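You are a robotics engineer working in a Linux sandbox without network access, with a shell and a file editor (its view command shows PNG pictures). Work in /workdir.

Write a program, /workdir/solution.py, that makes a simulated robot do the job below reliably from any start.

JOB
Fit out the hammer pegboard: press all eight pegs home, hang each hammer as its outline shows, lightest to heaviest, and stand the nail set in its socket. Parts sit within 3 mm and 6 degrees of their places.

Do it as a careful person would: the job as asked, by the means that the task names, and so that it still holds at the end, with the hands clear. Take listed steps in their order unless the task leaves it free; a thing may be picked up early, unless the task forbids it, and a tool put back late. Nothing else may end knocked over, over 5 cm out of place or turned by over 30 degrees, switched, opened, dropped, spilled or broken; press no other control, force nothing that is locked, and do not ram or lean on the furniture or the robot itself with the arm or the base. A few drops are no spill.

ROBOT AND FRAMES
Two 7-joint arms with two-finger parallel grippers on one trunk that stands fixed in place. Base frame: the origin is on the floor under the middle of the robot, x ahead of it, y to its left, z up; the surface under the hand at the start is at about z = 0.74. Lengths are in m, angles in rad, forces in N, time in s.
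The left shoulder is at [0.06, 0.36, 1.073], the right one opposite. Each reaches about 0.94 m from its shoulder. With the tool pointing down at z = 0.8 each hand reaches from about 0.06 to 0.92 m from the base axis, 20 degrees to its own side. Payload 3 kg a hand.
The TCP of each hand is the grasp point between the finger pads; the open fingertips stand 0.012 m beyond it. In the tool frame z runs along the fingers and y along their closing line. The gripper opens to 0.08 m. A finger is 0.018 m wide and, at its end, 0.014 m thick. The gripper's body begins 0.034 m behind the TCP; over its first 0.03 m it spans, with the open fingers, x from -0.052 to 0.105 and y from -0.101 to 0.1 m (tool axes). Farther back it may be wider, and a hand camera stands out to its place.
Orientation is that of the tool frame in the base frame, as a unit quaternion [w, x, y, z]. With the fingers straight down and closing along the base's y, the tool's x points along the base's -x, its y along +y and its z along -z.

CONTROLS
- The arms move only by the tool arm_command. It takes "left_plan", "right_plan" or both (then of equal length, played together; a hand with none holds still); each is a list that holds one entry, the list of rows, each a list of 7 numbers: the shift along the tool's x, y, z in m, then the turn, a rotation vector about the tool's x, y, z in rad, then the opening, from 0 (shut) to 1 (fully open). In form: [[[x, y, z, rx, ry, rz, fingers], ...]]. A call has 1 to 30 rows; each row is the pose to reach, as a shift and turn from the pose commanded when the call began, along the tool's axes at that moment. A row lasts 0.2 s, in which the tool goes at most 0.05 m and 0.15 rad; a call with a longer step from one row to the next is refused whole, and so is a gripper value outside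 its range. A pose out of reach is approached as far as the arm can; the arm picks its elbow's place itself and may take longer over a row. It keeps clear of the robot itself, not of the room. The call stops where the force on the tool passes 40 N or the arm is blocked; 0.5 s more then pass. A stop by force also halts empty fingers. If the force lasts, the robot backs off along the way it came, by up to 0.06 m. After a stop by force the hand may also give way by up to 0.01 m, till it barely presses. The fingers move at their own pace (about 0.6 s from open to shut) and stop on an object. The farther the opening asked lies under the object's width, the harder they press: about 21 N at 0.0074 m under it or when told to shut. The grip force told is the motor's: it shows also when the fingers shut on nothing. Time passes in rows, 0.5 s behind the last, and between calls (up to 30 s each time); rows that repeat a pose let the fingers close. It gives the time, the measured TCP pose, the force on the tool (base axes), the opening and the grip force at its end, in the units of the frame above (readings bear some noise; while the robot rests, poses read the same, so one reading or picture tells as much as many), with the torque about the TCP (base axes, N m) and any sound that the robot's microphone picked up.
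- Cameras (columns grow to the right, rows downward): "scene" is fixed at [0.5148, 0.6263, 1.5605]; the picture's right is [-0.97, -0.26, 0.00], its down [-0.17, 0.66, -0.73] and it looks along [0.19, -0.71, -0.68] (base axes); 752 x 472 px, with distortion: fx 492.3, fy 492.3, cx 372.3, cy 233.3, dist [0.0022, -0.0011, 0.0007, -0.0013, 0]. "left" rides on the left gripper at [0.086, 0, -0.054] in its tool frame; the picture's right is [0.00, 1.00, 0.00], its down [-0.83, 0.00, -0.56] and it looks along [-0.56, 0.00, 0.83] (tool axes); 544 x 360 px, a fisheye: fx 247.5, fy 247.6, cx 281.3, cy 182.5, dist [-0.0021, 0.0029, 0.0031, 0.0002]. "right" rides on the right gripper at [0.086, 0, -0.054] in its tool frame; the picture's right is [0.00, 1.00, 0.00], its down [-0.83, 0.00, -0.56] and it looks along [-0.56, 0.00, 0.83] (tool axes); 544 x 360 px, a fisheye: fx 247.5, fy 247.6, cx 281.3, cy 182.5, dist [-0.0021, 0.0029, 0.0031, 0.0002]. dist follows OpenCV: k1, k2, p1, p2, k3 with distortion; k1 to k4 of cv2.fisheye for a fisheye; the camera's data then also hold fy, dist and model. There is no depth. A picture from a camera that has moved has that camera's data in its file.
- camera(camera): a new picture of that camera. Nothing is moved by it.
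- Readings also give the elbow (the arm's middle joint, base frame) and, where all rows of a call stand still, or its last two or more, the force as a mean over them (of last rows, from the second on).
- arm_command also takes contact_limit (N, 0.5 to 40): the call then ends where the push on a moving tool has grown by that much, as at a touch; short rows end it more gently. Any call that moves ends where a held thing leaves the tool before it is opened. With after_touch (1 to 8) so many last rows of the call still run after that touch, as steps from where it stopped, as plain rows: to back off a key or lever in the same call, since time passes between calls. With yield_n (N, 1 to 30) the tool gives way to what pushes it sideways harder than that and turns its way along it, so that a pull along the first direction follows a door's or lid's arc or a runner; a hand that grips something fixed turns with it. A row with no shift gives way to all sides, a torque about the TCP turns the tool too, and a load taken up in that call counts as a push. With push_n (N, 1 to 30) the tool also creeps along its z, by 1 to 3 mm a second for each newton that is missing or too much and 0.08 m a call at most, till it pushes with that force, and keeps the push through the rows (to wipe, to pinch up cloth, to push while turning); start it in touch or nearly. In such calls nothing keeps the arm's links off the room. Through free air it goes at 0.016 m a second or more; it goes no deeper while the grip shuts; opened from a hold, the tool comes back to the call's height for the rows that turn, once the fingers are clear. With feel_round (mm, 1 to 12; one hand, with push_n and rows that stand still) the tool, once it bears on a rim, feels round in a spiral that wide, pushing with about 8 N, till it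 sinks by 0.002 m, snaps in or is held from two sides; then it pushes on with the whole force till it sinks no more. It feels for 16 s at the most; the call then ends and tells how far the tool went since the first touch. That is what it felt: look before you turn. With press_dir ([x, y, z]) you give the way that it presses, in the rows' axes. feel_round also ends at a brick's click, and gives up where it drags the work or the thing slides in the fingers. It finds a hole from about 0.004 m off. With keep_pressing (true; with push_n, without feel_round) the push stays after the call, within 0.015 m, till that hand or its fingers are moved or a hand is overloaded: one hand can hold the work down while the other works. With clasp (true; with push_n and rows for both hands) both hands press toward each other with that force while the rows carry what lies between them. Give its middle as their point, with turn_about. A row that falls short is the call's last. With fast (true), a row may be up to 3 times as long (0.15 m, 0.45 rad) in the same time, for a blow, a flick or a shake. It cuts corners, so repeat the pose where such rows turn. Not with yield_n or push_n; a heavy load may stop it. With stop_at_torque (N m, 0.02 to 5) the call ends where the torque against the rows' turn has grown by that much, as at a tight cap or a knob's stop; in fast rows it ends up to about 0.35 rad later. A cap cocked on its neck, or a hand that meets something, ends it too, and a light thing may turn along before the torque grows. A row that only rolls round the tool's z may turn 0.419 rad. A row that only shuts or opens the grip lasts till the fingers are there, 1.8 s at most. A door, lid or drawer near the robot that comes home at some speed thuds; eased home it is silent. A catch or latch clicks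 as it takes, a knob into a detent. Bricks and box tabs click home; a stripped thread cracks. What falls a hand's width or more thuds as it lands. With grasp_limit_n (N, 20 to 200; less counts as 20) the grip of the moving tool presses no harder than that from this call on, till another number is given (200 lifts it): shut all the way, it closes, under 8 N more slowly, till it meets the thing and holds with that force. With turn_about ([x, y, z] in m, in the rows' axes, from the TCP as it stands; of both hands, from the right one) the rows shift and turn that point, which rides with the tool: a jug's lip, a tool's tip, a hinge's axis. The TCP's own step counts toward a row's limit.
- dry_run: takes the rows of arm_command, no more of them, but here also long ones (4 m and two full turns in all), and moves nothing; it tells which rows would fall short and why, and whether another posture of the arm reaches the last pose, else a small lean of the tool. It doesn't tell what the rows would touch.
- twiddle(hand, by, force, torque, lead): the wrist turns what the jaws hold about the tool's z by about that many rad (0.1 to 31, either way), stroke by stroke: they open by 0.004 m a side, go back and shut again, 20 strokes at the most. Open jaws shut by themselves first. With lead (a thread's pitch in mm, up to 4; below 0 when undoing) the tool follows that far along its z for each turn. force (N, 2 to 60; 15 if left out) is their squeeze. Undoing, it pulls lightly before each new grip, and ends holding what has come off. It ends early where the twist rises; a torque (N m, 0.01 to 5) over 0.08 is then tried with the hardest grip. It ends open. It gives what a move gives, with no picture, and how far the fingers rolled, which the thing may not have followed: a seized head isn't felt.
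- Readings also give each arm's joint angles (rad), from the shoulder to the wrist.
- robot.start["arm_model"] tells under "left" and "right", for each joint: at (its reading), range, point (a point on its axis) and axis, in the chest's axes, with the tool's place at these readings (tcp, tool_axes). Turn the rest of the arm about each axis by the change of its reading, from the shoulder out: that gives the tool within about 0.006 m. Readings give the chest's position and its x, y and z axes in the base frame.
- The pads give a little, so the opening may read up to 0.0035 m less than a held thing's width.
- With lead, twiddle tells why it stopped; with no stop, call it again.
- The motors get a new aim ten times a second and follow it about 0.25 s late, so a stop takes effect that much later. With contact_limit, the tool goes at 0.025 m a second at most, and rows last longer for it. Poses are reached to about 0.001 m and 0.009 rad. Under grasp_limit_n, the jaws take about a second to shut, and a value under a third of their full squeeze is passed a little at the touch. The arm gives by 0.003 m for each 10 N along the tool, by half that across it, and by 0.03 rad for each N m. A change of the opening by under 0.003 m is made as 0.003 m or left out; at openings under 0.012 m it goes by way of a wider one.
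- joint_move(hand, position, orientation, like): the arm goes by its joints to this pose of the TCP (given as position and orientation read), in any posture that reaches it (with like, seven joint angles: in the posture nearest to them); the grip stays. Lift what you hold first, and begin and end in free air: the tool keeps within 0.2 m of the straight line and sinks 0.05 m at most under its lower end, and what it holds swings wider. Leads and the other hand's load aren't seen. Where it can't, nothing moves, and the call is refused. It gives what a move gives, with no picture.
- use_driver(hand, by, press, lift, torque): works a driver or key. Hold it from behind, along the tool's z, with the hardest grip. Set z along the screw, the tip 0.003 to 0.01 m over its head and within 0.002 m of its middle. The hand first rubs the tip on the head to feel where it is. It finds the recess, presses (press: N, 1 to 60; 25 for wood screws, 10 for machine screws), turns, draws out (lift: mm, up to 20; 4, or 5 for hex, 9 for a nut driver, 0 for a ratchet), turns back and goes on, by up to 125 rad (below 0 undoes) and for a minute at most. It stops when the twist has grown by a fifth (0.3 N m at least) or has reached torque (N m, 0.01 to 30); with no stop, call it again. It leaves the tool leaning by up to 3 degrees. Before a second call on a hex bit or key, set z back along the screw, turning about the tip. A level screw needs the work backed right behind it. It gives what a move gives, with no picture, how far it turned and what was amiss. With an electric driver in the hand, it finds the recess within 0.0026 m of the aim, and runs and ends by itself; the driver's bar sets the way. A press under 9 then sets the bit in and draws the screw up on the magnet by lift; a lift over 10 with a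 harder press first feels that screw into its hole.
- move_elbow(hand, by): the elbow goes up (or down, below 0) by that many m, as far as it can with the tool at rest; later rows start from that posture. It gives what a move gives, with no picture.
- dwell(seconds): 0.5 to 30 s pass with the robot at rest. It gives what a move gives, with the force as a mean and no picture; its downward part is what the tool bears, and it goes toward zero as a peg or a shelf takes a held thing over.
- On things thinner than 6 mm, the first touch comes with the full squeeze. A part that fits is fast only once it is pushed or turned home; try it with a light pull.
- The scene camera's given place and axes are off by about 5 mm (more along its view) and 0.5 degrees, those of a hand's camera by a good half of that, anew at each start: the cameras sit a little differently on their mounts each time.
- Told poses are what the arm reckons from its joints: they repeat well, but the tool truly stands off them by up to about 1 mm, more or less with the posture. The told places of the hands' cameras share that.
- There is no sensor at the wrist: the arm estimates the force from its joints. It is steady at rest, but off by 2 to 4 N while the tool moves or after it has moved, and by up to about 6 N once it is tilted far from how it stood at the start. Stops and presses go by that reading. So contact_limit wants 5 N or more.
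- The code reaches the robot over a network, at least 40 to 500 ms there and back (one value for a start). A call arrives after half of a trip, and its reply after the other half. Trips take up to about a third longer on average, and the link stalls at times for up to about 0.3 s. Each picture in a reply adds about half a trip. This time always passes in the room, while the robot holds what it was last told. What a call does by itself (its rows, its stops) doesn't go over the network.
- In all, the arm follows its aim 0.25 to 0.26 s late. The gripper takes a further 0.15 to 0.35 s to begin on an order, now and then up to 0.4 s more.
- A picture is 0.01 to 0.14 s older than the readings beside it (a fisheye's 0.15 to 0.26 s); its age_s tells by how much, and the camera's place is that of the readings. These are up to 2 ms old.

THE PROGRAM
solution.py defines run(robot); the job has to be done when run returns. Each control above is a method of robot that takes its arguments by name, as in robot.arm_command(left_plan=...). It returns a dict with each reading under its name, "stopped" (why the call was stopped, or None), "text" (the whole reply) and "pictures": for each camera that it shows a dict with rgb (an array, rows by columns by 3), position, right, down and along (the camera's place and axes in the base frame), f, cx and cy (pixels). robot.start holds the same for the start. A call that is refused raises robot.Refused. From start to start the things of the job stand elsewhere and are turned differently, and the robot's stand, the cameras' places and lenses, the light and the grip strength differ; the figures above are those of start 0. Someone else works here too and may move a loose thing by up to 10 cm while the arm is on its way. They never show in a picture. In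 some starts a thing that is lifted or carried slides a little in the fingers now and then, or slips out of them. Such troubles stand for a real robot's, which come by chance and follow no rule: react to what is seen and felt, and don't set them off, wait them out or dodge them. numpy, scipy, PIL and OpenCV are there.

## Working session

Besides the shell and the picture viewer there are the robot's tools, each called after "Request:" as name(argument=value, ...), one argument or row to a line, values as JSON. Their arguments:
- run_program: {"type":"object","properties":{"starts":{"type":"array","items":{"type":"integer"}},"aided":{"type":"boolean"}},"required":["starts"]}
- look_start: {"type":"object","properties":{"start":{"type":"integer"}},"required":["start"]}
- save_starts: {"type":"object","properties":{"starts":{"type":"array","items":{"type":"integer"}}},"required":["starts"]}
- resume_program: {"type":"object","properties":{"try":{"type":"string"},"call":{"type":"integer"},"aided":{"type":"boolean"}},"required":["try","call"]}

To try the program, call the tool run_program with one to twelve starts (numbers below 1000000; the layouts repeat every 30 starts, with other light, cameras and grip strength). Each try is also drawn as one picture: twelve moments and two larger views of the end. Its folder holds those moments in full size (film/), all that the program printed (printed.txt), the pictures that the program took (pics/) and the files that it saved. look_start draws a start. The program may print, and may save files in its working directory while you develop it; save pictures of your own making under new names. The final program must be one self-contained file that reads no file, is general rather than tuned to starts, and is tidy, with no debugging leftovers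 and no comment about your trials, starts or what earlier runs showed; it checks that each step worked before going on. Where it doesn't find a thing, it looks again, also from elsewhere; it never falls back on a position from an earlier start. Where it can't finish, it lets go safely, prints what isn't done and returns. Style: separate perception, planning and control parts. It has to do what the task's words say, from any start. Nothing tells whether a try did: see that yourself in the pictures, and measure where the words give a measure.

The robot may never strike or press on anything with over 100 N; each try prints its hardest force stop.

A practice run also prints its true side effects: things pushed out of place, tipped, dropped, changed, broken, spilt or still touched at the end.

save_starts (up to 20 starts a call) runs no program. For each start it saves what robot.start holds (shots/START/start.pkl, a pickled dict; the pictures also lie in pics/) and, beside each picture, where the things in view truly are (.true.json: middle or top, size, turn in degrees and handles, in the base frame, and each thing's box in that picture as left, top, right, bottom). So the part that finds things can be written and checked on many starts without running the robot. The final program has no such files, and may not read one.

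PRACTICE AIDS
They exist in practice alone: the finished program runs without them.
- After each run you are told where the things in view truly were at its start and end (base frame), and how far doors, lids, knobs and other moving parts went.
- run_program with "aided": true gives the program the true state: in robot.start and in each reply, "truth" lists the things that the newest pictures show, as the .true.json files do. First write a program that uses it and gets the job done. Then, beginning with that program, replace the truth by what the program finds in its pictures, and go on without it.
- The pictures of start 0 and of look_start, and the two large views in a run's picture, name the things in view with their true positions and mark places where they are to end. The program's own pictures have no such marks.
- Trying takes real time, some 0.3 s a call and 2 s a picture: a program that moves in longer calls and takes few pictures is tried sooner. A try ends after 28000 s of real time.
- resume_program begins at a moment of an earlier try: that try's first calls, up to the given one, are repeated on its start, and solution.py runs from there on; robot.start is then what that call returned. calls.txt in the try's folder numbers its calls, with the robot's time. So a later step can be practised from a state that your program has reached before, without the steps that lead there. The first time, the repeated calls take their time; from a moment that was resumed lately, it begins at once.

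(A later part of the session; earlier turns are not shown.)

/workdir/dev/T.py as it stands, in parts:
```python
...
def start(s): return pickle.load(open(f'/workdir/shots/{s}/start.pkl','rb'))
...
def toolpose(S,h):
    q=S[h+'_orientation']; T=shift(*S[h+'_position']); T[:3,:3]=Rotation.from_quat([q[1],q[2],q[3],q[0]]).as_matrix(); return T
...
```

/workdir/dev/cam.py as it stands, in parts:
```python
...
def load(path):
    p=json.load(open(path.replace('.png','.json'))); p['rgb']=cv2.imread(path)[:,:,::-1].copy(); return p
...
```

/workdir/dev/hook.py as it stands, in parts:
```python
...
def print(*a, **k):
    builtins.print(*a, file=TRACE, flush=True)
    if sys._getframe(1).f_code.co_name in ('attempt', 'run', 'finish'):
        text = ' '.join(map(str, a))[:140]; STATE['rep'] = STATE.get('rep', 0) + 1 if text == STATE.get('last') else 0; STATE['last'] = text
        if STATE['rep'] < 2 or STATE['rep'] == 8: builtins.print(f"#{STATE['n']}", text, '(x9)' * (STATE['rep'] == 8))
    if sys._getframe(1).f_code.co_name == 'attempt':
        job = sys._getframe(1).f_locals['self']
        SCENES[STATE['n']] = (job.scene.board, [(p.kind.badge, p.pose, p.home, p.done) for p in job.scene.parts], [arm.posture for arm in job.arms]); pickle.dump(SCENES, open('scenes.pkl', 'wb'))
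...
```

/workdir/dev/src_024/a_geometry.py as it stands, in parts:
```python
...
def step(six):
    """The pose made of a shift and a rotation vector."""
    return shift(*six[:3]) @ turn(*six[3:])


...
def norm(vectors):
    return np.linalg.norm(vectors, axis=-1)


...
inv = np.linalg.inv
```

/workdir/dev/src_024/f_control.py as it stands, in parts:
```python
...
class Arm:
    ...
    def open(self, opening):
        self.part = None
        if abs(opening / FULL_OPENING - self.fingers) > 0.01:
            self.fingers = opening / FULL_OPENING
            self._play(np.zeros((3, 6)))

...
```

```bash
cd /workdir && cat src/d_planning.py src/e_passages.py
```

```text
# ======================================================================================
# Planning
# ======================================================================================

class Kinematics:
    """An arm's geometry. Its methods work on many postures at once."""

    NEARLY_STRAIGHT = 0.55
    JOINT_GIVE = 3.4e-4    # rad for each N m
    BALL_RADII = np.array([75, 75, 80, 80, 80, 75, 60, 55, 55, 60, 58, 52, 52, 52, 52]) * MM

    def __init__(self, model, chest):
        self.zero = np.array(model["at"])
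        self.low, self.high = np.array(model["range"]).T
        self.low[3] = self.NEARLY_STRAIGHT
        self.points = np.add(model["point"], chest)
        self.axes = model["axis"] / norm(model["axis"])[:, None]
        self.tool = shift(*np.add(model["tcp"], chest))
        self.tool[:3, :3] = Rotation.from_matrix(np.transpose(model["tool_axes"])).as_matrix()
        self.seeds = np.random.default_rng(0).uniform([-0.6, -0.3, -1, 1, -2.6, 0, -3.3],
                                                      [1.4, 1.2, 1, 2.4, 2.6, 1.4, 1.8], (36, 7))

    def forward(self, postures):
        """The tool's poses, and a point and the direction of each joint's axis."""
        link = np.tile(np.eye(4), (len(postures), 1, 1))
        points, axes = [], []
        for point, axis, angles in zip(self.points, self.axes, (postures - self.zero).T[..., None, None]):
            points.append(link[:, :3] @ np.r_[point, 1])
            axes.append(link[:, :3, :3] @ axis)
            twist = np.zeros((4, 4))
            twist[:3, :3] = np.cross(np.eye(3), axis)
            twist[:3, 3] = np.cross(point, axis)
            link = link @ (np.eye(4) + np.sin(angles) * twist + (1 - np.cos(angles)) * (twist @ twist))
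        return link @ self.tool, np.stack(points, 1), np.stack(axes, 1)

    def pose(self, posture):
        return self.forward(posture[None])[0][0]

    def balls(self, postures):
        """The middles of the balls that enclose the arm's links."""
        tools, points, axes = self.forward(postures)
        shoulder, elbow, wrist = points[:, 1], points[:, 3], points[:, 4]
        forearm, across = wrist - elbow, axes[:, 5]
        middles = [shoulder + share * (points[:, 2] - shoulder) for share in (0.4, 0.8)]
        middles += [elbow + side * axes[:, 3] for side in (-0.045, 0.045)]
        middles += [elbow + share * forearm + aside * across
                    for share, aside in ((0.25, 0), (0.45, 0.01), (0.62, 0.045), (0.8, 0.07), (1, 0.075), (1, 0))]
        middles += [(wrist + placed(tools, [(0, 0, -0.207)])[:, 0]) / 2]
        behind_hand = placed(tools, np.outer([-0.12, -0.16, -0.2, -0.245], [0, 0, 1]))
        return np.concatenate([np.stack(middles, 1), behind_hand], 1)

    def give(self, posture, force):
        """How far the tool is moved by a force on it."""
        tools, points, axes = self.forward(posture[None])
        effect = np.cross(axes[0], tools[0, :3, 3] - points[0])
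        return self.JOINT_GIVE * effect.T @ (effect @ force)

    def margin(self, postures):
        return np.minimum(postures - self.low, self.high - postures)

    def solve(self, goals, postures, steps, ease=0.0, turn_weight=0.3):
        """Postures near the given ones that put the tool at the goals, and which of them do.

        ease draws the joints away from their limits on the way.
        """
        for count in range(steps, -1, -1):
            tools, points, axes = self.forward(postures)
            spin = np.cross(tools[:, :3, :3], goals[:, :3, :3], axis=1).sum(2) / 2
            angle = np.arctan2(norm(spin), ((tools[:, :3, :3] * goals[:, :3, :3]).sum((1, 2)) - 1) / 2)
            error = np.c_[(goals - tools)[:, :3, 3], spin * (turn_weight * angle / (norm(spin) + 1e-12))[:, None]]
            if count == 0:
                return postures, norm(error) < MM
            effect = np.concatenate([np.cross(axes, tools[:, None, :3, 3] - points), turn_weight * axes], 2)
            jacobian = effect.transpose(0, 2, 1)
            drift = ease * (count > 5) * (np.exp(4 * (self.low - postures)) - np.exp(4 * (postures - self.high)))
            missing = error[..., None] - jacobian @ drift[..., None]
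            change = drift + (effect @ np.linalg.solve(jacobian @ effect + 1e-5 * np.eye(6), missing))[..., 0]
            change *= np.minimum(1, 0.4 / (np.abs(change).max(1, keepdims=True) + 1e-9))
            postures = np.clip(postures + change, self.low, self.high)


class Room:
    """What a moving arm has to keep clear of, as blocks whose edges along z may be rounded."""

    HORIZON = 0.04
    GIVE_OF_TOPS = 3 * MM    # fingertips and parts come close to the table and the rack on purpose

    def __init__(self, scene):
        self.blocks = []
        for name, rings in FURNITURE.items():
            self.add(scene.board @ shift(z=-self.GIVE_OF_TOPS * (name in TOPS)), rings)
        self.add(np.eye(4), ROBOT_STAND)
        for part in scene.standing():
            for paint, rings in part.shape.sections:
                self.add(part.pose, rings, paint != "steel", part)

    def add(self, pose, rings, rounded=False, owner=None):
        low, high = rings.min((0, 1)), rings.max((0, 1))
        half, frame = (high - low) / 2, pose @ shift(*(low + high) / 2)
        extent = np.abs(frame[:3, :3]) @ half
        corner = rounded * half[:2].min()
        self.blocks.append((inv(frame), half, corner, frame[:3, 3] - extent, frame[:3, 3] + extent, owner))

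    def add_arm(self, kinematics, posture):
        for middle, radius in zip(kinematics.balls(posture[None])[0], kinematics.BALL_RADII):
            self.add(shift(*middle), np.array([[[-radius] * 3, [radius] * 3]]), rounded=True)
        self.add(kinematics.pose(posture), hand_points(FULL_OPENING)[None])
        self.add(shift(*kinematics.points[0]), ARM_BASE, rounded=True)

    def gaps(self, points, radii=0.0, without=None):
        """The least gap of each row of points or balls, up to the horizon."""
        def outside(excess):
            return norm(np.maximum(excess, 0)) + np.minimum(excess.max(1), 0)

        flat = points.reshape(-1, 3)
        columns, reach = flat.T.copy(), self.HORIZON + np.max(radii)
        least, most = columns.min(1) - reach, columns.max(1) + reach
        gaps = np.full(len(flat), reach)
        for to_block, half, corner, low, high, owner in self.blocks:
            if (low < most).all() and (high > least).all() and not (owner and owner is without):
                near = np.flatnonzero(((columns > low[:, None] - reach) & (columns < high[:, None] + reach)).all(0))
                excess = np.abs(placed(to_block, flat[near])) - half
                sideways = outside(excess[:, :2] + corner) - corner
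                gaps[near] = np.minimum(gaps[near], outside(np.c_[sideways, excess[:, 2]]))
        return np.minimum((gaps.reshape(points.shape[:-1]) - radii).min(-1), self.HORIZON)

    def gap_along(self, poses, points, without=None):
        dense = poses[:1] + [pose for start, end in zip(poses, poses[1:])
                             for pose in line(start, end, 1 + int(distance(start, end) / 0.007))]
        return self.gaps(placed(np.array(dense), points), without=without).min()


@dataclass
class Passage:
    """Poses that the tool goes through in straight lines."""
    poses: list
    opening: float
    part: Part = None
    grasp: np.ndarray = None    # the tool in the part's frame
    carried: slice = None       # the poses between which the part has to stay clear as well
    cost: float = 0.0
    goal: np.ndarray = None     # where it leaves the part, in the board's frame
    posture: np.ndarray = None  # to begin in
    grips: bool = True          # else the fingers stay as they are and push the part

    def sweeps(self):
        """Stretches of the way, each with the points of the tool's frame that have to stay clear along it."""
        if self.grasp is None:
            return [(self.poses, hand_points(self.opening))]
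        empty, holding = (slice(2), slice(1, None)) if self.goal is None else (slice(-2, None), slice(-1))
        span = self.part.kind.span(self.grasp) if self.grips else self.opening
        sweeps = [(self.poses[empty], hand_points(self.opening)), (self.poses[holding], hand_points(span))]
        if self.carried:
            sweeps.append((self.poses[self.carried], placed(inv(self.grasp), self.part.kind.skin)))
        return sweeps


class Planner:
    """Chooses passages and routes for one arm in the room as it stands."""

    LEAST_MARGIN = 0.06
    LEAST_GAP = 1.5 * MM
    TRAVEL_GAP = 0.025
    STRIDE = 0.7
    DETOURS = [(0, 0, 0), (-0.04, 0, 0.04), (-0.1, 0, 0.06), (0, 0, 0.15), (-0.15, 0, 0.15), (-0.2, 0, 0.03),
               (-0.15, 0, 0.3), (-0.28, 0, 0.2)]

    def __init__(self, kinematics, posture, room, whim=0.0):
        """whim is the most that chance adds to a cost, so that a retry may go about it another way."""
        self.kinematics, self.posture, self.room, self.whim = kinematics, posture, room, whim

    def ranked(self, passages, onward=None):
        """Yields the passages that the arm can take, the best first; onward is the posture that it needs next."""
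        waiting = sorted(self._with_postures(passages, onward), key=lambda passage: passage.cost)
        checked = []
        while waiting or checked:
            if checked and (not waiting or checked[0].cost <= waiting[0].cost):
                yield checked.pop(0)
                continue
            passage = waiting.pop(0)
            gap = self.gap(passage)
            if gap > self.LEAST_GAP:
                passage.cost += 3 * np.exp(-gap / (2 * MM))
                checked = sorted(checked + [passage], key=lambda passage: passage.cost)

    def best(self, passages, onward=None):
        return next(self.ranked(passages, onward), None)

    def gap(self, passage):
        """The least gap that the hand and its load leave along a passage."""
        gap = np.inf
        for poses, points in passage.sweeps():
            if gap > 0:
                gap = min(gap, self.room.gap_along(poses, points, passage.part))
        return gap

    def _with_postures(self, passages, onward):
        """Copies of the passages that are in reach, each with its best posture and the cost of that."""
        if not passages:
            return []
        arm = self.kinematics
        seeds = np.vstack([self.posture, self.posture if onward is None else onward, arm.seeds])
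        goals = np.array([passage.poses for passage in passages])
        owner = np.arange(len(passages)).repeat(len(seeds))
        first, reached = arm.solve(goals[owner, 0], np.tile(seeds, (len(passages), 1)), 24, ease=0.6)
        last, cost = first, np.zeros(len(first))
        for index in range(goals.shape[1]):
            owner, first, last, cost = owner[reached], first[reached], last[reached], cost[reached]
            if not len(owner):
                return []
            before, (last, reached) = last, arm.solve(goals[owner, index], last, 5)
            margin, gap = arm.margin(last).min(1), self.room.gaps(arm.balls(last), arm.BALL_RADII)
            reached &= (margin > self.LEAST_MARGIN) & (gap > 0.01) & (np.abs(last - before).max(1) < 0.7)
            cost = np.maximum(cost, 2 * np.exp(-margin / 0.15) + 2 * np.exp(-gap / 0.012))
        cost += 0.08 * norm(first - self.posture) + (0 if onward is None else 0.08 * norm(last - onward))
        cost += 2 * np.maximum(0, arm.points[1, 2] + 0.1 - arm.forward(first)[1][:, 3, 2])
        cost += self.whim * np.random.random(len(passages))[owner]
        best = {owner[k]: k for k in np.argsort(-cost) if reached[k]}
        return [replace(passages[index], posture=first[k], cost=passages[index].cost + cost[k])
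                for index, k in best.items()]

    def route(self, goal, points):
        """Postures that lead to a goal posture with these points of the tool's frame kept clear, or None.

        The first of them is reached by a straight line, and so is the goal from the last.
        """
        start, end = self.roomy(self.posture, points), self.roomy(goal, points)
        stops = self._between(start, end, points)
        if stops is None:
            out = self._between(start, self.kinematics.zero, points)
            back = self._between(self.kinematics.zero, end, points)
            if out is not None and back is not None:
                stops = np.vstack([out, back[1:]])
        return stops

    def roomy(self, posture, points):
        """A posture at the end of a short straight way that leaves the travel gap, or as much of it as can be had."""
        arm = self.kinematics
        tool = arm.pose(posture)
        ways = [(0, 0, 0)] + [length * np.array(way) for length in (0.025, 0.05, 0.08)
                              for way in ((-1, 0, 0), (0, 0, 1), (-0.7, 0, 0.7), -tool[:3, 2])]
        goals = np.array([shift(*way) @ tool for way in ways])
        postures, reached = arm.solve(goals, np.tile(posture, (len(ways), 1)), 6)
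        reached &= self.room.gaps(arm.balls(postures), arm.BALL_RADII) > 0.01
        gaps = self.room.gaps(placed(goals, points))
        for index in np.argsort(0.03 * norm(ways) - np.minimum(gaps, self.TRAVEL_GAP)):
            if index == 0:
                return posture
            if reached[index] and self.room.gap_along([tool, goals[index]], points) > min(gaps[0], 0.005) - MM:
                return postures[index]

    def _between(self, start, end, points):
        """Stops on a blend of two postures that is bent to take the tool along a line or an arc."""
        arm = self.kinematics
        shares = np.linspace(0, 1, 25)[:, None]
        blend = start + shares * (end - start)
        ends = arm.forward(blend[[0, -1]])[0][:, :3, 3]
        best, best_slack = None, -0.4 * self.TRAVEL_GAP
        for detour in self.DETOURS:
            aims = np.tile(np.eye(4), (len(shares), 1, 1))
            aims[:, :3, 3] = ends[0] + shares * (ends[1] - ends[0]) + np.sin(np.pi * shares) * detour
            curve = np.clip(arm.solve(aims, blend, 10, turn_weight=0)[0], arm.low + 0.05, arm.high - 0.05)
            gone = np.r_[0, np.cumsum(np.abs(np.diff(curve, axis=0)).max(1))]
            legs = max(int(gone[-1] / self.STRIDE) + 1, 3 if any(detour) else 1)
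            stops = np.vstack([start, curve[np.searchsorted(gone, np.linspace(0, gone[-1], legs + 1)[1:-1])], end])
            slack = self._slack(stops, points)
            if slack > best_slack:
                best, best_slack = stops, slack
            if slack > -MM:
                break
        return best

    def _slack(self, stops, points):
        """By how much the way through these postures keeps the travel gap, which narrows toward tight ends."""
        arm = self.kinematics
        dense = np.vstack([np.linspace(a, b, 3 + int(np.abs(b - a).max() / 0.04)) for a, b in zip(stops, stops[1:])])
        spots = placed(arm.forward(dense)[0], points)
        gaps = np.minimum(self.room.gaps(spots), self.room.gaps(arm.balls(dense), arm.BALL_RADII))
< truncated lines 281-294 >
...the handle off the board till it is let go
HANGING_DEPTHS = {"yellow": 60, "green": 72, "black": 74, "white": 72}
# How far from its centre of mass each part can be gripped without tipping in the fingers.
LEVERS = {"yellow": 75, "green": 38, "black": 25, "white": 19, "walnut": 12, "red": 30}


def grasp_at(depth, lean, offset=0.0, camera_over_top=False):
    """The tool in a part's frame: so far from the top, its fingers leaning from square-on toward the top."""
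    return shift(-offset, 0, -depth) @ turn(y=np.pi / 2 - lean) @ turn(z=np.pi * camera_over_top)


def low_grasp(part, board, depth, lean, camera_over_top=False):
    """A grasp of a part with the fingertips just over the top that it lies on, or short of the board."""
    spot = placed(inv(board) @ part.pose, (0, 0, -depth))
    room = min(spot[2] - top_under(spot), max(part.kind.rest_height, 11 * MM * (part.kind is NAIL_SET)))
    tips = (12 * np.cos(lean) + 9 * abs(np.sin(lean))) * MM + TIP_GAP
    return grasp_at(depth, lean, np.clip(tips - room, 0, 0.8 * tips), camera_over_top)


def homing_grasps(part, board):
    """The grasps in which a part can go home, each with a cost."""
    if part.kind in HAMMERS:    # under the pegs, with the palm tipped away from them and the camera over the head
        depth = HANGING_DEPTHS[part.kind.badge] * MM
        return [(low_grasp(part, board, depth, lean, True), 0) for lean in (0.47, 0.36)]
    if part.kind is NAIL_SET:    # with the fingertips on the cap, which leaves the palm room before the pegs
        return [(low_grasp(part, board, depth * MM, lean), 0.5 * abs(lean) + cost)
                for depth, cost in ((11, 0), (8, 0.3)) for lean in (0, 0.15, -0.15, -0.3)]
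    return [(grasp_at(PEG_GRIP_DEPTH, END_ON + tilt), 2 * abs(tilt)) for tilt in (0, 0.12, -0.12, 0.24, -0.24)]


def carrying_grasps(part, board):
    """The grasps in which a lying part hangs about level, each with a cost."""
    depth = {PEG: PEG_GRIP_DEPTH, NAIL_SET: 0.02}.get(part.kind, part.kind.balance)
    ways = [(0.15, True, 0), (0.5, True, 0), (0, False, 0.3)]
    if part.kind not in HAMMERS:
        ways += [(-0.35, True, 2), (-0.7, False, 2), (0, True, 2), (0.4, False, 2.5)]
    grasps = [(low_grasp(part, board, depth + extra, lean, over), cost + 60 * extra)
              for extra in (0, 0.005) for lean, over, cost in ways]
    if part.kind is PEG:    # end to end, which needs no room beside it
        grasps += [(shift(*low_grasp(part, board, PEG.length / 2, lean)[:3, 3]) @ LYING @ turn(z=side) @ turn(y=lean),
                    3 + abs(lean)) for lean in np.linspace(-0.8, 0.8, 7) for side in (np.pi / 2, -np.pi / 2)]
    return grasps


def opening_for(kind, grasp):
    return min(kind.span(grasp) + FINGER_PLAY * (1 if kind is PEG else 1.5), FULL_OPENING)


def moved(pose, board, x=0.0, y=0.0, z=0.0):
    """A pose shifted along the board's axes."""
    return shift(*board[:3, :3] @ [x, y, z]) @ pose


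def backed(tool, by=HOVER):
    return tool @ shift(z=-by)


def picking_passages(part, pose, grasp, board, cost=0.0):
    """To a part that has this pose, and away with it: off its pegs, straight up, or out from under what is over it."""
    tool, opening = pose @ grasp, opening_for(part.kind, grasp)
    if part.home is not None:
        rise, aside = way_over_knobs(part, grasp)
        off = moved(board @ part.home @ grasp, board, 0, aside, rise)
        poses = [moved(tool, board, x=-0.085), tool, moved(tool, board, z=4 * MM), off, moved(off, board, x=-0.11)]
        return [Passage(poses, opening, part, grasp, slice(3, None), cost)]
    if is_upright(pose):
        return [Passage([backed(tool, 0.08), tool, moved(tool, board, z=0.085)], opening, part, grasp, None, cost)
                for tool in pose @ SPINS @ grasp]
    lifts = (((0, 10), (0, 20), (0, 80)), ((-8, 6), (-10, 20), (-10, 80)), ((-8, 6), (-50, 15), (-50, 80)),
             ((0, 10), (0, 45), (0, 80)))
    return [Passage([backed(tool), tool] + [moved(tool, board, x * MM, 0, z * MM) for x, z in lift],
                    opening, part, grasp, slice(2, None), cost + 0.1 * index) for index, lift in enumerate(lifts)]


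def freeing_passages(part, board):
    """To a part that is hemmed in or propped up, with little play for the fingers, and up past what it touches."""
    kind, passages = part.kind, []
    for share, lean, over in product((0, 0.35, 0.7, 1), (0.15, 0.5), (True, False)):
        depth = kind.balance + share * LEVERS[kind.badge] * MM
        for cost, grasp in enumerate([low_grasp(part, board, depth, lean, over), grasp_at(depth, lean, 7 * MM, over)]):
            tool = part.pose @ grasp
            poses = [backed(tool), tool, moved(tool, board, -0.005, 0, 0.045), moved(tool, board, -0.02, 0, 0.09)]
            passages.append(Passage(poses, kind.width + 9 * MM, part, grasp, slice(2, None), cost + share))
    return passages


def dragging_ways(part, board):
    """Yields tool poses that have a lying part between the fingers, each with a stroke along it and a cost."""
    for share, lean, over, length in product((0.45, 0.57, 0.7, 0.85), (0, 0.4, 0.8), (False, True), (0.03, 0.05, 0.07)):
        tool = part.pose @ low_grasp(part, board, share * part.kind.length, lean, over)
        for way in (1, -1):
            yield tool, way * length * part.pose[:2, 2], share + lean


def raking_ways(part, board):
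    """Yields tool poses with the fingertips behind a lying part, each with a stroke against it and a cost."""
    middle = placed(inv(board) @ part.pose, (0, 0, -part.kind.balance))
    for heading, lean, over in product(np.radians(np.arange(-90, 91, 22.5)), (0, 0.4, 0.8), (0, np.pi)):
        frame = board @ shift(*middle[:2], top_under(middle) + TIP_GAP) @ turn(z=heading)
        x, y, z = placed(inv(frame) @ part.pose, part.kind.skin).T
        behind = (x + z * np.tan(lean))[abs(y) < part.kind.width / 2 + 0.016].max() + 3 * MM
        tool = frame @ shift(behind) @ turn(y=np.pi - lean) @ shift(-9 * MM, 0, -12 * MM) @ turn(z=over)
        for length in (0.04, 0.07, 0.11):
            yield tool, -length * frame[:2, 0], 2 + lean + abs(frame[:3, 0] @ part.pose[:3, 2]) + 10 * length


def sliding_passages(part, board, room):
    """To a lying part, and on with it along the top: best away from the board and to where the hand has room."""
    hands = np.array([placed(grasp, hand_points(opening_for(part.kind, grasp)))
                      for grasp, _ in carrying_grasps(part, board)[:3]])
    passages = []
    for grips, ways in ((True, dragging_ways(part, board)), (False, raking_ways(part, board))):
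        for tool, stroke, cost in ways:
            end, grasp = shift(*stroke) @ part.pose, inv(part.pose) @ tool
            before, after = placed(inv(board) @ [part.pose, end], [(0, 0, -part.kind.balance)])[:, 0, 0]
            cramped = room.gaps(placed(end, hands), without=part).max() < 4 * MM
            if after > min(before - 5 * MM, SAFE_FROM_EDGE) and not (cramped and after > before):
                poses = [backed(tool)] + [shift(*share * stroke) @ tool for share in (0, 0.3, 1)]
                passages.append(Passage(poses, opening_for(part.kind, grasp) if grips else part.kind.width, part, grasp,
                                        slice(2, None), cost + 20 * (after - before) + 5 * cramped, grips=grips))
    return passages


def laying_passage(part, pose, grasp, board, cost=0.0):
    """Down with a part to this pose, and away without it."""
    tool = pose @ grasp
    return Passage([moved(tool, board, z=0.06), moved(tool, board, z=0.022), tool, backed(tool)],
                   opening_for(part.kind, grasp), part, grasp, slice(2), cost, inv(board) @ pose)


def pressing_passage(part, home, grasp, board, cost=0.0):
    """Straight into a hole, on till the palm bears on the knob, and straight back."""
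    tenon, palm_gap = PEG.length - PEG_STANDS_OUT, PALM_DEPTH + grasp[2, 3]
    outs = (tenon + 0.07, tenon + LOOK_GAP, -max(palm_gap, 0), 0.07)
    return Passage([board @ home @ shift(z=out) @ grasp for out in outs],
                   opening_for(PEG, grasp), part, grasp, slice(2), cost, home)


def pushing_passages(part, board):
    """With shut fingers against the knob of a peg that is in its hole."""
    knob, tips = board @ part.home, grasp_at(-12 * MM, END_ON)
    return [Passage([knob @ shift(z=out) @ turn(z=roll) @ tips for out in (0.07, 0.016, 0, 0.07)], 0.0, part)
            for roll in PEG_ROLLS]


def hanging_passage(part, home, grasp, board, cost=0.0):
    """In over the knobs of the pegs, down onto their shanks, and away."""
    rise, aside = way_over_knobs(part, grasp)
    offsets = ((-0.11, aside, rise), (-0.08, aside, rise), (0, aside, rise), (0, 0, 3 * MM), (0, 0, 0), (-0.085, 0, 0))
    return Passage([board @ shift(*offset) @ home @ HANDLE_OUT @ grasp for offset in offsets],
                   opening_for(part.kind, grasp), part, grasp, slice(3), cost, home)


def standing_passage(part, home, grasp, board, cost=0.0):
    """Over the socket, down into it, and away."""
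    tool = board @ home @ grasp
    over = moved(tool, board, z=SOCKET_TOP + 6 * MM + NAIL_SET.length - home[2, 3])
    poses = [moved(over, board, x=-0.075), moved(over, board, x=-0.03), over, tool, moved(tool, board, x=-0.07)]
    return Passage(poses, opening_for(NAIL_SET, grasp), part, grasp, slice(3), cost, home)


def way_over_knobs(part, grasp):
    """The rise and sideways shift with which a held hammer and its hand pass the pegs with the widest gap."""
    points = placed(part.kind.home, np.vstack([part.kind.skin, placed(grasp, hand_points(part.kind.width))]))
    points = points[points[:, 0] > -PEG_STANDS_OUT - 0.01]
    knobs = HOLES[np.argsort(abs(HOLES[:, 1] - part.kind.home[1, 3]))[:2], 1:]
    ways = np.mgrid[-3:3.1:0.5, 5:25].reshape(2, -1).T * MM
    gaps = norm(points[:, None, None, 1:] + ways[:, None] - knobs).min((0, 2))
    aside, rise = ways[np.argmax(gaps - 0.03 * np.abs(ways).sum(1))]
    return rise, aside


def homing_passage(part, goal, grasp, board, cost=0.0):
    passage = {PEG: pressing_passage, NAIL_SET: standing_passage}.get(part.kind, hanging_passage)
    return passage(part, goal, grasp, board, cost)


def homing_passages(part, home, grasp, board, cost=0.0):
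    """The passages that take a part, held in this grasp, to its home; a peg may go in at any roll."""
    return [homing_passage(part, home @ turn(z=roll), grasp, board, cost)
            for roll in (PEG_ROLLS if part.kind is PEG else [0])]


def rest_posture(kinematics, posture):
    """A posture that keeps an arm out of the other one's way."""
    rest = shift(0.35, 0.5 * np.sign(kinematics.points[0, 1]), 1.2) @ turn(y=np.pi)
    return kinematics.solve(rest[None], posture[None], 30, ease=0.6)[0][0]


def lying_places(kind, board):
    """Poses in which a part can be laid down, each with a cost: on the rack first, a tool's top toward the board."""
    if kind is PEG:
        places = [(shift(-0.185) @ turn(z=angle) @ shift(PEG.length / 2), 3) for angle in (np.pi, 1.6, -1.6)]
    else:
        places = [(shift(x), 0) for x in (-0.11, -0.1, -0.14)]
    places += [(shift(x, y), 0.3 + abs(y) + 5 * (kind is PEG))
               for x in (-0.08, -0.11) for y in (-0.115, 0.115, -0.15, 0.15, -0.2, 0.2, -0.26, 0.26)]
    drop = shift(z=max(9 * MM - kind.rest_height, 0))    # room for the fingertips under a thin part
    return [(drop @ laid_down(board, kind, board @ place @ LYING), cost) for place, cost in places]


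def standing_places(kind, scene):
    """Poses in which a part can be stood in the rack, each with a cost."""
    return [(pose, 0) for place in scene.free_rack_places() for pose in place @ SPINS if kind is PEG]


def looking_passages(target, board, span):
    """Single poses from which a hand's camera looks at a point from so far."""
    passages = []
    for pitch in (-0.3, 0, 0.3):
        for yaw in (0, 0.5, -0.5):
            tool = moved(shift(*target), board) @ turn(z=yaw) @ turn(y=np.pi - pitch)
            along = tool[:3, :3] @ CAMERA_ALONG
            tool[:3, 3] -= span * along + tool[:3, :3] @ CAMERA_PLACE
            passages.append(Passage([tool], FULL_OPENING, cost=0.5 * (abs(pitch) + abs(yaw))))
    return passages


def best_homings(planners, part, home, board):
    """Yields arms with the best passage home for each grasp, the best first."""
    passages = [passage for grasp, cost in homing_grasps(part, board)
                for passage in homing_passages(part, home, grasp, board, cost)]
    seen = set()
    for arm, passage in merge(*[zip(repeat(arm), planner.ranked(passages)) for arm, planner in planners.items()],
                              key=lambda choice: choice[1].cost):
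        if (arm, id(passage.grasp)) not in seen:
            seen.add((arm, id(passage.grasp)))
            yield arm, passage


def plan_fetch(planners, parts, home, board):
    """An arm and its passage to pick one of these like parts in a grasp that takes it home, or None."""
    for arm, homing in best_homings(planners, parts[0], home, board):
        picks = [pick for part in parts for pick in picking_passages(part, part.pose, homing.grasp, board)]
        pick = planners[arm].best(picks, homing.posture)
        if pick:
            return arm, pick


def best_choice(planners, passages):
    """The arm and the passage that are best for it, or None."""
    choices = [(arm, planner.best(passages)) for arm, planner in planners.items()]
    return min([choice for choice in choices if choice[1]], key=lambda choice: choice[1].cost, default=None)


def fetching_places(planners, part, scene):
    """Yields lists of places from which a part can be fetched home, the best first.

    A peg has to stand in the rack for that; it is laid down only to be gripped anew.
    """
    rests = lying_places(part.kind, scene.board)
    if part.kind is PEG:
        yield from (standing_places(PEG, scene), rests)
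        return
    for arm, homing in best_homings(planners, part, part.kind.home, scene.board):
        picks = [picking_passages(part, pose, homing.grasp, scene.board, cost)[0] for pose, cost in rests]
        for pick in planners[arm].ranked(picks, homing.posture):
            yield [(pick.poses[1] @ inv(homing.grasp), 0)]


def plan_relay(planners, part, scene):
    """An arm, its passage to pick a part, and poses to put it down in from where it can be fetched; or None."""
    board = scene.board
    picks = [(arm, planner.best(picking_passages(part, part.pose, grasp, board, cost)))
             for arm, planner in planners.items() for grasp, cost in carrying_grasps(part, board)]
    picks = sorted([choice for choice in picks if choice[1]], key=lambda choice: choice[1].cost)
    for places in fetching_places(planners, part, scene) if picks else ():
        for arm, pick in picks:
            if planners[arm].best([laying_passage(part, pose, pick.grasp, board) for pose, _ in places]):
                return arm, pick, places
```

```bash
cd /workdir && export OMP_NUM_THREADS=1 && cat > dev/y3.py <<'EOF'
exec(open('/workdir/dev/T.py').read())
tot=0
for f in sorted(glob.glob('/workdir/runs/02[047]_*/log.pkl')):
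    S,L=pickle.load(open(f,'rb')); R=S
    for i,(n,kw,r) in enumerate(L):
        if n=='arm_command' and len(kw)==1 and not r['stopped']:
            h='left' if 'left_plan' in kw else 'right'
            rows=np.array(kw[h+'_plan'][0])
            if norm(rows[-1,:3])>0.005:
                tot+=1
                goal=toolpose(R,h)@step(rows[-1,:6]); e=(inv(goal)@toolpose(r,h))[:3,3]
                if norm(e)>0.0032:
                    print(f.split('/')[-2],i+1,h,len(rows),np.round(rows[-1,:3]*1000),'err',np.round(e*1000,1),'dt',round(r['t']-R['t']-0.2*len(rows),1),'open',r[h+'_opening'],np.round(r[h+'_joint angles'],2), L[i-1][0], list(L[i-1][1])[1:2])
        if 'left_position' in r and n!='camera': R=r
print(tot)
EOF
python3 dev/y3.py | cut -c1-220 | awk 'NR<=60{print} END{print NR}'
```

```text
020_start13506 38 left 10 [ 10.  -0. -76.] err [1.3 1.6 9.9] dt 0.7 open 0.0263 [ 1.19  0.77 -1.    1.92 -2.49  0.72  1.19] arm_command []
020_start13506 63 left 10 [  9.  -0. -76.] err [1.2 0.7 9.4] dt 0.7 open 0.0261 [ 1.25  0.82 -1.02  1.87 -2.39  0.67  1.14] arm_command []
020_start13506 88 left 10 [  0.  -0. -76.] err [ 3.   0.5 10.8] dt 0.7 open 0.0263 [ 1.21  0.8  -0.94  1.76 -2.41  0.58  1.08] arm_command []
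020_start13506 113 left 10 [ -1.  -1. -80.] err [ 3.   0.  11.1] dt 0.6 open 0.0261 [ 1.23  0.83 -0.9   1.71 -2.29  0.58  0.96] arm_command []
020_start13506 138 left 10 [ -1.   0. -77.] err [ 3.2  1.7 11. ] dt 0.7 open 0.0263 [ 0.73  0.72 -0.16  1.54 -2.26  0.84  1.02] arm_command []
020_start13506 161 left 10 [ -0.  -0. -77.] err [ 4.7  2.  11.3] dt 0.7 open 0.0261 [ 0.53  0.8   0.18  1.42 -2.28  0.95  0.81] arm_command []
020_start13506 193 right 10 [  9.  -0. -76.] err [ 0.5 -1.4  9. ] dt 0.7 open 0.0263 [ 1.23  0.84 -1.    1.88 -2.4   0.69  1.16] arm_command []
020_start13506 222 right 10 [ 10.   1. -76.] err [ 0.4 -1.1  9.6] dt 0.7 open 0.0261 [ 1.17  0.79 -0.99  1.93 -2.51  0.73  1.23] arm_command []
020_start14622 39 left 10 [ -0.   0. -77.] err [ 1.5 -2.   8.6] dt 1.0 open 0.0262 [ 1.17  0.72 -0.93  1.88 -2.61  0.67  0.15] arm_command []
020_start14622 64 left 10 [ -0.   0. -76.] err [ 2.2  1.7 10.4] dt 0.9 open 0.0262 [ 1.03  0.65 -0.73  1.82 -2.51  0.7   1.51] arm_command []
020_start14622 89 left 10 [ -0.  -0. -76.] err [ 3.5 -0.2 11.1] dt 1.0 open 0.0262 [ 1.27  0.9  -0.99  1.66 -2.27  0.51  1.02] arm_command []
020_start14622 112 left 10 [ -1.  -0. -76.] err [ 3.4 -1.3 10. ] dt 1.1 open 0.0262 [ 1.14  0.82 -0.75  1.6  -2.18  0.62  0.78] arm_command []
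020_start14622 136 left 10 [ -0.  -0. -77.] err [ 3.   3.4 10.1] dt 1.0 open 0.0262 [ 0.48  0.82  0.26  1.43 -2.34  0.98  1.34] arm_command []
020_start14622 165 right 10 [ -0.   0. -76.] err [ 2.6  0.  10.7] dt 0.9 open 0.0262 [ 1.15  0.73 -0.91  1.84 -2.57  0.63  1.16] arm_command []
020_start14622 193 right 10 [  9.   0. -75.] err [ 0.7 -1.  10. ] dt 1.0 open 0.0262 [ 1.15  0.79 -0.98  1.93 -2.53  0.74  1.24] arm_command []
020_start14622 223 right 10 [  9.   0. -75.] err [ 0.5 -0.7  9.4] dt 0.9 open 0.0262 [ 1.14  0.82 -1.04  1.97 -2.64  0.76  1.37] arm_command []
020_start15735 39 left 10 [  0.   1. -76.] err [ 2.1 -2.4  9.7] dt 0.6 open 0.0264 [ 1.05  0.87 -0.86  1.57 -2.46  0.53  0.05] arm_command []
020_start15735 64 left 10 [ -1.  -0. -75.] err [3.6 1.3 9. ] dt 0.6 open 0.0264 [ 0.96  0.83 -0.7   1.51 -2.38  0.56  1.42] arm_command []
020_start15735 89 left 10 [ -1.   0. -76.] err [4.5 3.9 9.2] dt 0.5 open 0.0264 [ 0.44  0.78  0.1   1.44 -2.44  0.83  1.49] arm_command []
020_start15735 118 right 10 [ -0.   0. -76.] err [ 3.9 -0.4  9.6] dt 0.7 open 0.0264 [ 0.89  0.82 -0.59  1.49 -2.36  0.6   1.34] arm_command []
020_start15735 142 right 10 [  0.   0. -76.] err [ 2.4  0.3 10.7] dt 0.6 open 0.0264 [ 1.01  0.84 -0.85  1.62 -2.55  0.56  1.16] arm_command []
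020_start15735 167 right 10 [  9.   0. -75.] err [ 1.7  0.1 10.1] dt 0.6 open 0.0264 [ 1.04  0.88 -0.94  1.68 -2.46  0.61  1.17] arm_command []
020_start15735 195 right 10 [ 19.   0. -73.] err [-1.5 -1.  10. ] dt 0.7 open 0.0264 [ 1.02  0.94 -0.98  1.75 -2.39  0.71  1.21] arm_command []
020_start15735 223 right 10 [ 18.   0. -72.] err [-2.6 -1.8  8.8] dt 0.6 open 0.0264 [ 0.72  0.7  -0.68  1.77 -2.55  0.7   1.54] arm_command []
020_start16850 38 left 10 [  9.  -0. -76.] err [1.5 1.1 9.7] dt 0.7 open 0.0263 [ 1.03  0.86 -0.93  1.71 -2.51  0.64  1.19] arm_command []
020_start16850 63 left 10 [  9.   0. -76.] err [1.6 0.2 9.9] dt 0.7 open 0.0263 [ 1.08  0.89 -0.94  1.66 -2.38  0.6   1.1 ] arm_command []
020_start16850 88 left 10 [ -0.   0. -77.] err [ 3.4 -0.3  9.7] dt 0.7 open 0.0263 [ 1.04  0.87 -0.84  1.57 -2.42  0.54  1.04] arm_command []
020_start16850 111 left 10 [  0.   0. -76.] err [ 3.7 -0.1  9. ] dt 0.7 open 0.0263 [ 0.98  0.86 -0.71  1.49 -2.3   0.56  0.86] arm_command []
020_start16850 140 right 10 [  1.  -0. -76.] err [-3.1  3.1  8.4] dt 0.7 open 0.0263 [ 0.85  0.79 -0.52  1.51 -2.39  0.63 -1.3 ] arm_command []
020_start16850 165 right 10 [  1.  -0. -76.] err [-3.  -0.1  8.7] dt 0.6 open 0.0263 [ 0.95  0.8  -0.7   1.57 -2.46  0.58 -2.18] arm_command []
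020_start16850 193 right 10 [ -8.  -0. -75.] err [-1.   1.5  9.2] dt 0.7 open 0.0263 [ 1.06  0.92 -0.97  1.62 -2.44  0.44 -0.92] arm_command []
020_start16850 221 right 10 [ 18.   1. -72.] err [-1.5 -1.9  8.9] dt 0.7 open 0.0263 [ 0.84  0.74 -0.69  1.7  -2.3   0.67  1.36] arm_command []
020_start16850 453 right 9 [-12.   0. -69.] err [ 3.3  0.1 -0.4] dt 0.7 open 0.0355 [ 1.12  1.29 -1.09  1.77 -2.49  0.84 -2.52] arm_command []
020_start17961 38 left 10 [  9.  -0. -76.] err [1.  0.3 7.2] dt 0.9 open 0.0264 [ 1.18  0.77 -1.    1.92 -2.51  0.72  1.2 ] arm_command []
020_start17961 63 left 10 [  9.   0. -76.] err [0.8 1.2 8.3] dt 0.8 open 0.0264 [ 1.24  0.82 -1.02  1.86 -2.39  0.66  1.14] arm_command []
020_start17961 88 left 10 [  0.  -0. -76.] err [2.7 0.2 9.2] dt 0.8 open 0.0264 [ 1.21  0.8  -0.93  1.76 -2.42  0.58  1.08] arm_command []
020_start17961 113 left 10 [ -0.   0. -75.] err [ 2.5 -0.3  6.4] dt 0.8 open 0.0264 [ 1.25  0.88 -0.95  1.68 -2.26  0.55  0.99] arm_command []
020_start17961 138 left 10 [  0.  -0. -76.] err [4.4 2.  9.7] dt 0.9 open 0.0264 [ 0.73  0.74 -0.16  1.52 -2.23  0.83  1.  ] arm_command []
020_start17961 161 left 10 [ -0.  -0. -76.] err [ 4.9  1.  10.4] dt 1.0 open 0.0264 [ 0.53  0.81  0.17  1.4  -2.28  0.94  0.81] arm_command []
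020_start17961 193 right 10 [  9.   0. -77.] err [ 1.6 -0.4 10.7] dt 0.8 open 0.0264 [ 1.21  0.86 -1.    1.85 -2.39  0.68  1.17] arm_command []
020_start17961 222 right 10 [  9.   0. -75.] err [ 0.3 -1.5 10.6] dt 0.8 open 0.0264 [ 0.94  0.63 -0.74  1.91 -2.55  0.74  1.56] arm_command []
020_start19072 39 left 10 [  9.   0. -76.] err [ 0.3  0.9 10.6] dt 0.7 open 0.0264 [ 1.17  0.78 -0.99  1.9  -2.52  0.71  1.2 ] arm_command []
020_start19072 64 left 10 [  9.   0. -76.] err [ 1.4 -0.5 12.1] dt 0.7 open 0.0264 [ 1.21  0.83 -1.    1.84 -2.4   0.67  1.13] arm_command []
020_start19072 89 left 10 [  0.  -0. -76.] err [ 1.9  0.3 10.7] dt 0.7 open 0.0264 [ 1.19  0.81 -0.92  1.74 -2.41  0.58  1.08] arm_command []
020_start19072 114 left 10 [ -0.  -0. -76.] err [ 3.3 -1.6 11.2] dt 0.7 open 0.0264 [ 1.22  0.87 -0.92  1.66 -2.29  0.54  0.99] arm_command []
020_start19072 140 left 10 [ -0.  -1. -76.] err [ 4.4  1.5 11.7] dt 0.6 open 0.0264 [ 0.72  0.74 -0.16  1.51 -2.25  0.82  1.01] arm_command []
020_start19072 163 left 10 [ -0.  -0. -76.] err [ 5.1  1.6 11.9] dt 0.7 open 0.0264 [ 0.53  0.82  0.17  1.39 -2.29  0.92  0.82] arm_command []
020_start19072 195 right 10 [  9.   0. -76.] err [ 1.4 -1.2 10. ] dt 0.7 open 0.0264 [ 1.21  0.85 -1.    1.85 -2.41  0.67  1.18] arm_command []
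020_start19072 224 right 10 [  9.   0. -75.] err [ 1.  -1.4  9. ] dt 0.7 open 0.0264 [ 1.15  0.8  -0.97  1.91 -2.53  0.73  1.24] arm_command []
020_start20183 36 right 10 [ -0.   0. -77.] err [ 1.7  2.  10.6] dt 0.6 open 0.0264 [ 1.14  0.77 -0.86  1.79 -2.48  0.65  0.06] arm_command []
020_start20183 61 right 10 [ -1.   0. -77.] err [ 3.  -1.3  9.7] dt 0.6 open 0.0264 [ 1.22  0.87 -0.94  1.7  -2.35  0.56  1.08] arm_command []
020_start20183 86 right 10 [  0.   0. -77.] err [ 4.2 -1.2  8.9] dt 0.5 open 0.0264 [ 1.04  0.77 -0.63  1.58 -2.2   0.65  1.23] arm_command []
020_start20183 109 right 10 [  0.   0. -77.] err [ 4.1 -2.4 11.4] dt 0.6 open 0.0264 [ 0.65  0.75 -0.05  1.48 -2.25  0.86  0.95] arm_command []
020_start20183 138 left 10 [  1.   1. -76.] err [-0.3 -1.6 11.3] dt 0.6 open 0.0264 [ 1.05  0.69 -0.8   1.84 -2.59  0.69 -0.99] arm_command []
020_start20183 163 left 10 [ -9.   1. -76.] err [-0.  -1.9 11. ] dt 0.6 open 0.0264 [ 0.91  0.58 -0.68  1.9  -2.52  0.74 -1.68] arm_command []
020_start20183 190 left 10 [-18.   1. -74.] err [ 1.4 -0.7  9. ] dt 0.5 open 0.0264 [ 1.04  0.7  -0.9   1.96 -2.49  0.84 -2.02] arm_command []
020_start20183 215 left 10 [ -9.   0. -76.] err [ 0.  -2.2 10.9] dt 0.7 open 0.0264 [ 1.06  0.74 -1.02  1.98 -2.75  0.77 -1.76] arm_command []
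020_start21294 40 left 10 [  9.  -0. -76.] err [ 0.8  1.3 10.9] dt 0.8 open 0.0264 [ 1.02  0.87 -0.93  1.69 -2.5   0.62  1.18] arm_command []
020_start21294 65 left 10 [  9.   0. -76.] err [ 0.8 -0.6 11.1] dt 0.8 open 0.0264 [ 1.08  0.93 -0.96  1.63 -2.36  0.58  1.1 ] arm_command []
020_start21294 90 left 10 [  0.  -0. -77.] err [ 2.8 -0.8 11. ] dt 0.8 open 0.0264 [ 1.02  0.88 -0.83  1.53 -2.41  0.52  1.03] arm_command []
297
```

```bash
cd /workdir && cp solution.py dev/solution_027.py && cat dev/mk.sh dev/hook.py | head -120; sed -n 30,40p runs/027_start51251/calls.txt | cut -c1-200
cat > solution.py <<'EOF'
import numpy as np
def run(robot):
    def show(tag,r): print(tag, np.round(np.array(r['right_position'])*1000,1), r['right_wrist_force'], r['right_opening'], r.get('stopped'), r['t'])
    show('start',robot.start); print(robot.start.get('text'))
    f=0.325
    show('dwell',robot.dwell(seconds=0.5))
    show('open',robot.arm_command(right_plan=[[[0,0,0,0,0,0,f]]*3]))
    for k in range(8):
        show('back2',robot.arm_command(right_plan=[[[0,0,-0.002,0,0,0,f]]]))
    for k in range(4):
        show('back10',robot.arm_command(right_plan=[[[0,0,-0.01,0,0,0,f]]]))
EOF
```

```text
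#!/bin/sh
cd /workdir; cat src/[a-z]_*.py > solution.py
[ "$1" = final ] || cat dev/hook.py >> solution.py
python3 -m py_compile solution.py && wc -l solution.py


# ---------------- dev hook ----------------
import pickle, time, traceback
np.set_printoptions(precision=1, suppress=True, linewidth=200)
import builtins, sys
TRACE = open('trace.txt', 'w')
def print(*a, **k):
    builtins.print(*a, file=TRACE, flush=True)
    if sys._getframe(1).f_code.co_name in ('attempt', 'run', 'finish'):
        text = ' '.join(map(str, a))[:140]; STATE['rep'] = STATE.get('rep', 0) + 1 if text == STATE.get('last') else 0; STATE['last'] = text
        if STATE['rep'] < 2 or STATE['rep'] == 8: builtins.print(f"#{STATE['n']}", text, '(x9)' * (STATE['rep'] == 8))
    if sys._getframe(1).f_code.co_name == 'attempt':
        job = sys._getframe(1).f_locals['self']
        SCENES[STATE['n']] = (job.scene.board, [(p.kind.badge, p.pose, p.home, p.done) for p in job.scene.parts], [arm.posture for arm in job.arms]); pickle.dump(SCENES, open('scenes.pkl', 'wb'))
SCENES = {}
LOG = []; STATE = {'truth': None, 't': 0, 'job': None, 'n': 0}
class Spy:
    def __init__(s, r): s.r = r; s.start = r.start; s.Refused = r.Refused
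    def __getattr__(s, name):
        def call(**kw):
            rep = getattr(s.r, name)(**kw); STATE['n'] += 1
            if rep.get('truth') and name == 'camera': STATE['truth'] = rep['truth']
            STATE['t'] = rep.get('t', STATE['t'])
            LOG.append((name, kw, {k: v for k, v in rep.items() if k != 'arm_model'}))
            h = kw.get('hand') or ('left' if 'left_plan' in kw else 'right' if 'right_plan' in kw else None)
            snd = [l for l in rep.get('text', '').split('\n') if 'sound' in l or 'microph' in l or 'heard' in l]
            if h:
                x = {k: v for k, v in kw.items() if k in ('contact_limit', 'push_n', 'feel_round')}
                e = '' if name != 'joint_move' else ' dq %.2f' % np.abs(np.array(kw['like']) - rep[h + '_joint angles']).max()
                print(f"  #{STATE['n']} t={STATE['t']:.0f} {name[:5]} {h[0]} {np.array(rep[h+'_position'])*1000} F{rep[h+'_wrist_force']} o{rep[h+'_opening']*1000:.1f} {x or ''}{e} {(rep['stopped'] or '').split(';')[0].split('hand): ')[-1][:150]} {snd or ''}")
            elif snd: print('  sound', snd)
            return rep
        return call
def truth_pose(kind, near):
    key = {'walnut': 'peg', 'red': 'nail set'}.get(kind.badge, kind.badge)
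    P = kind.shape.points; c = (P.min(0) + P.max(0)) / 2; mine = placed(near, c)
    T = [t for t in STATE['truth'] or [] if key in t['name'] and 'board' not in t['name']]
    if not T: return ''
    t = min(T, key=lambda t: norm(np.array(t['centre']) - mine))
    return f"err {(mine - t['centre'])*1000} truth {np.array(t['centre'])*1000} yaw {t['yaw']} tilt {t['tilt']}"
def wrap(name, show):
    f = globals()[name]
    def g(*a, **k):
        t = time.process_time(); r = f(*a, **k); print(f'{name} {show(r, *a)} ({time.process_time()-t:.1f}s)'); return r
    globals()[name] = g
fs = lambda f: f's={f.support:.2f} v={f.visible:.2f} w={f.weakest:.2f}'
wrap('fit_board', lambda f, *a: f'{fs(f)} {f.pose[:3,3]*1000} yaw {np.degrees(f.pose[1,0]):.2f}')
wrap('search_resting', lambda f, v, sc, p: f'{p.kind.badge} {fs(f)} ' + (truth_pose(p.kind, f.pose) if f.pose is not None else ''))
wrap('fit_held', lambda f, v, tool, k, g: f'{k.badge} {fs(f)} moved {step_between(tool@inv(g)@shift(*g[:3,3]), f.pose@shift(*g[:3,3]))*[1e3,1e3,1e3,57.3,57.3,57.3]} {truth_pose(k, f.pose)}')
wrap('fit_placed', lambda f, v, sc, p, pose: f'{p.kind.badge} {fs(f)} off {step_between(pose, f.pose)*[1e3,1e3,1e3,57.3,57.3,57.3]} {truth_pose(p.kind, f.pose)}')
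wrap('plan_fetch', lambda r, *a: r and f'{r[0].side} {r[1].part.kind.badge} cost {r[1].cost:.2f}')
wrap('misplacement', lambda r, *a: f'{r:.2f}')
wrap('best_choice', lambda r, *a: r and f'{r[0].side} cost {r[1].cost:.2f}')
wrap('plan_relay', lambda r, *a: r and f'{r[0].side} cost {r[1].cost:.2f}')
_update = Job.update
def update(self, views, wanted=()):
    parts = list(dict.fromkeys([*wanted, *self.loose(self.tools)])); old = [p.pose for p in parts]; _update(self, views, wanted)
    print('seen', STATE.pop('fr', ''))
    for k, (part, o) in enumerate(zip(parts, old)):
        d = None if o is None or part.pose is None else step_between(o, part.pose)*[1e3,1e3,1e3,57.3,57.3,57.3]
        if k == 0 or d is None or abs(d).max() > 5: print('update', part.kind.badge, 'LOST' if part.pose is None else 'FOUND' if d is None else d, '' if part.pose is None else truth_pose(part.kind, part.pose))
Job.update = update
_gap = Planner.gap
def gap(self, p):
    g = _gap(self, p)
    if __import__('sys')._getframe(1).f_code.co_name != 'ranked': print(f'gap {g*1000:.1f}')
    return g
Planner.gap = gap
_fr = fit_resting
def fit_resting(views, scene, part, guess, **k):
    f = _fr(views, scene, part, guess, **k)
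    if sys._getframe(1).f_code.co_name == 'update': STATE.setdefault('fr', []).append(f'{part.kind.badge[:2]} {f.support:.2f}/{f.visible:.2f}')
    return f
_run = run
def run(robot):
    STATE['truth'] = robot.start.get('truth')
    try: _run(Spy(robot))
    except Exception: traceback.print_exc(file=__import__('sys').stdout)
    pickle.dump((robot.start, LOG), open('log.pkl', 'wb'))
    print('calls', STATE['n'], 't', STATE['t'], 'cpu', time.process_time())
30 73.9 s camera
31 75.2 s arm_command
32 78.3 s arm_command
33 82.0 s arm_command
34 84.7 s arm_command
35 87.6 s arm_command
36 88.8 s arm_command
37 90.1 s dwell
38 90.4 s camera
39 92.9 s joint_move
40 94.5 s joint_move
```

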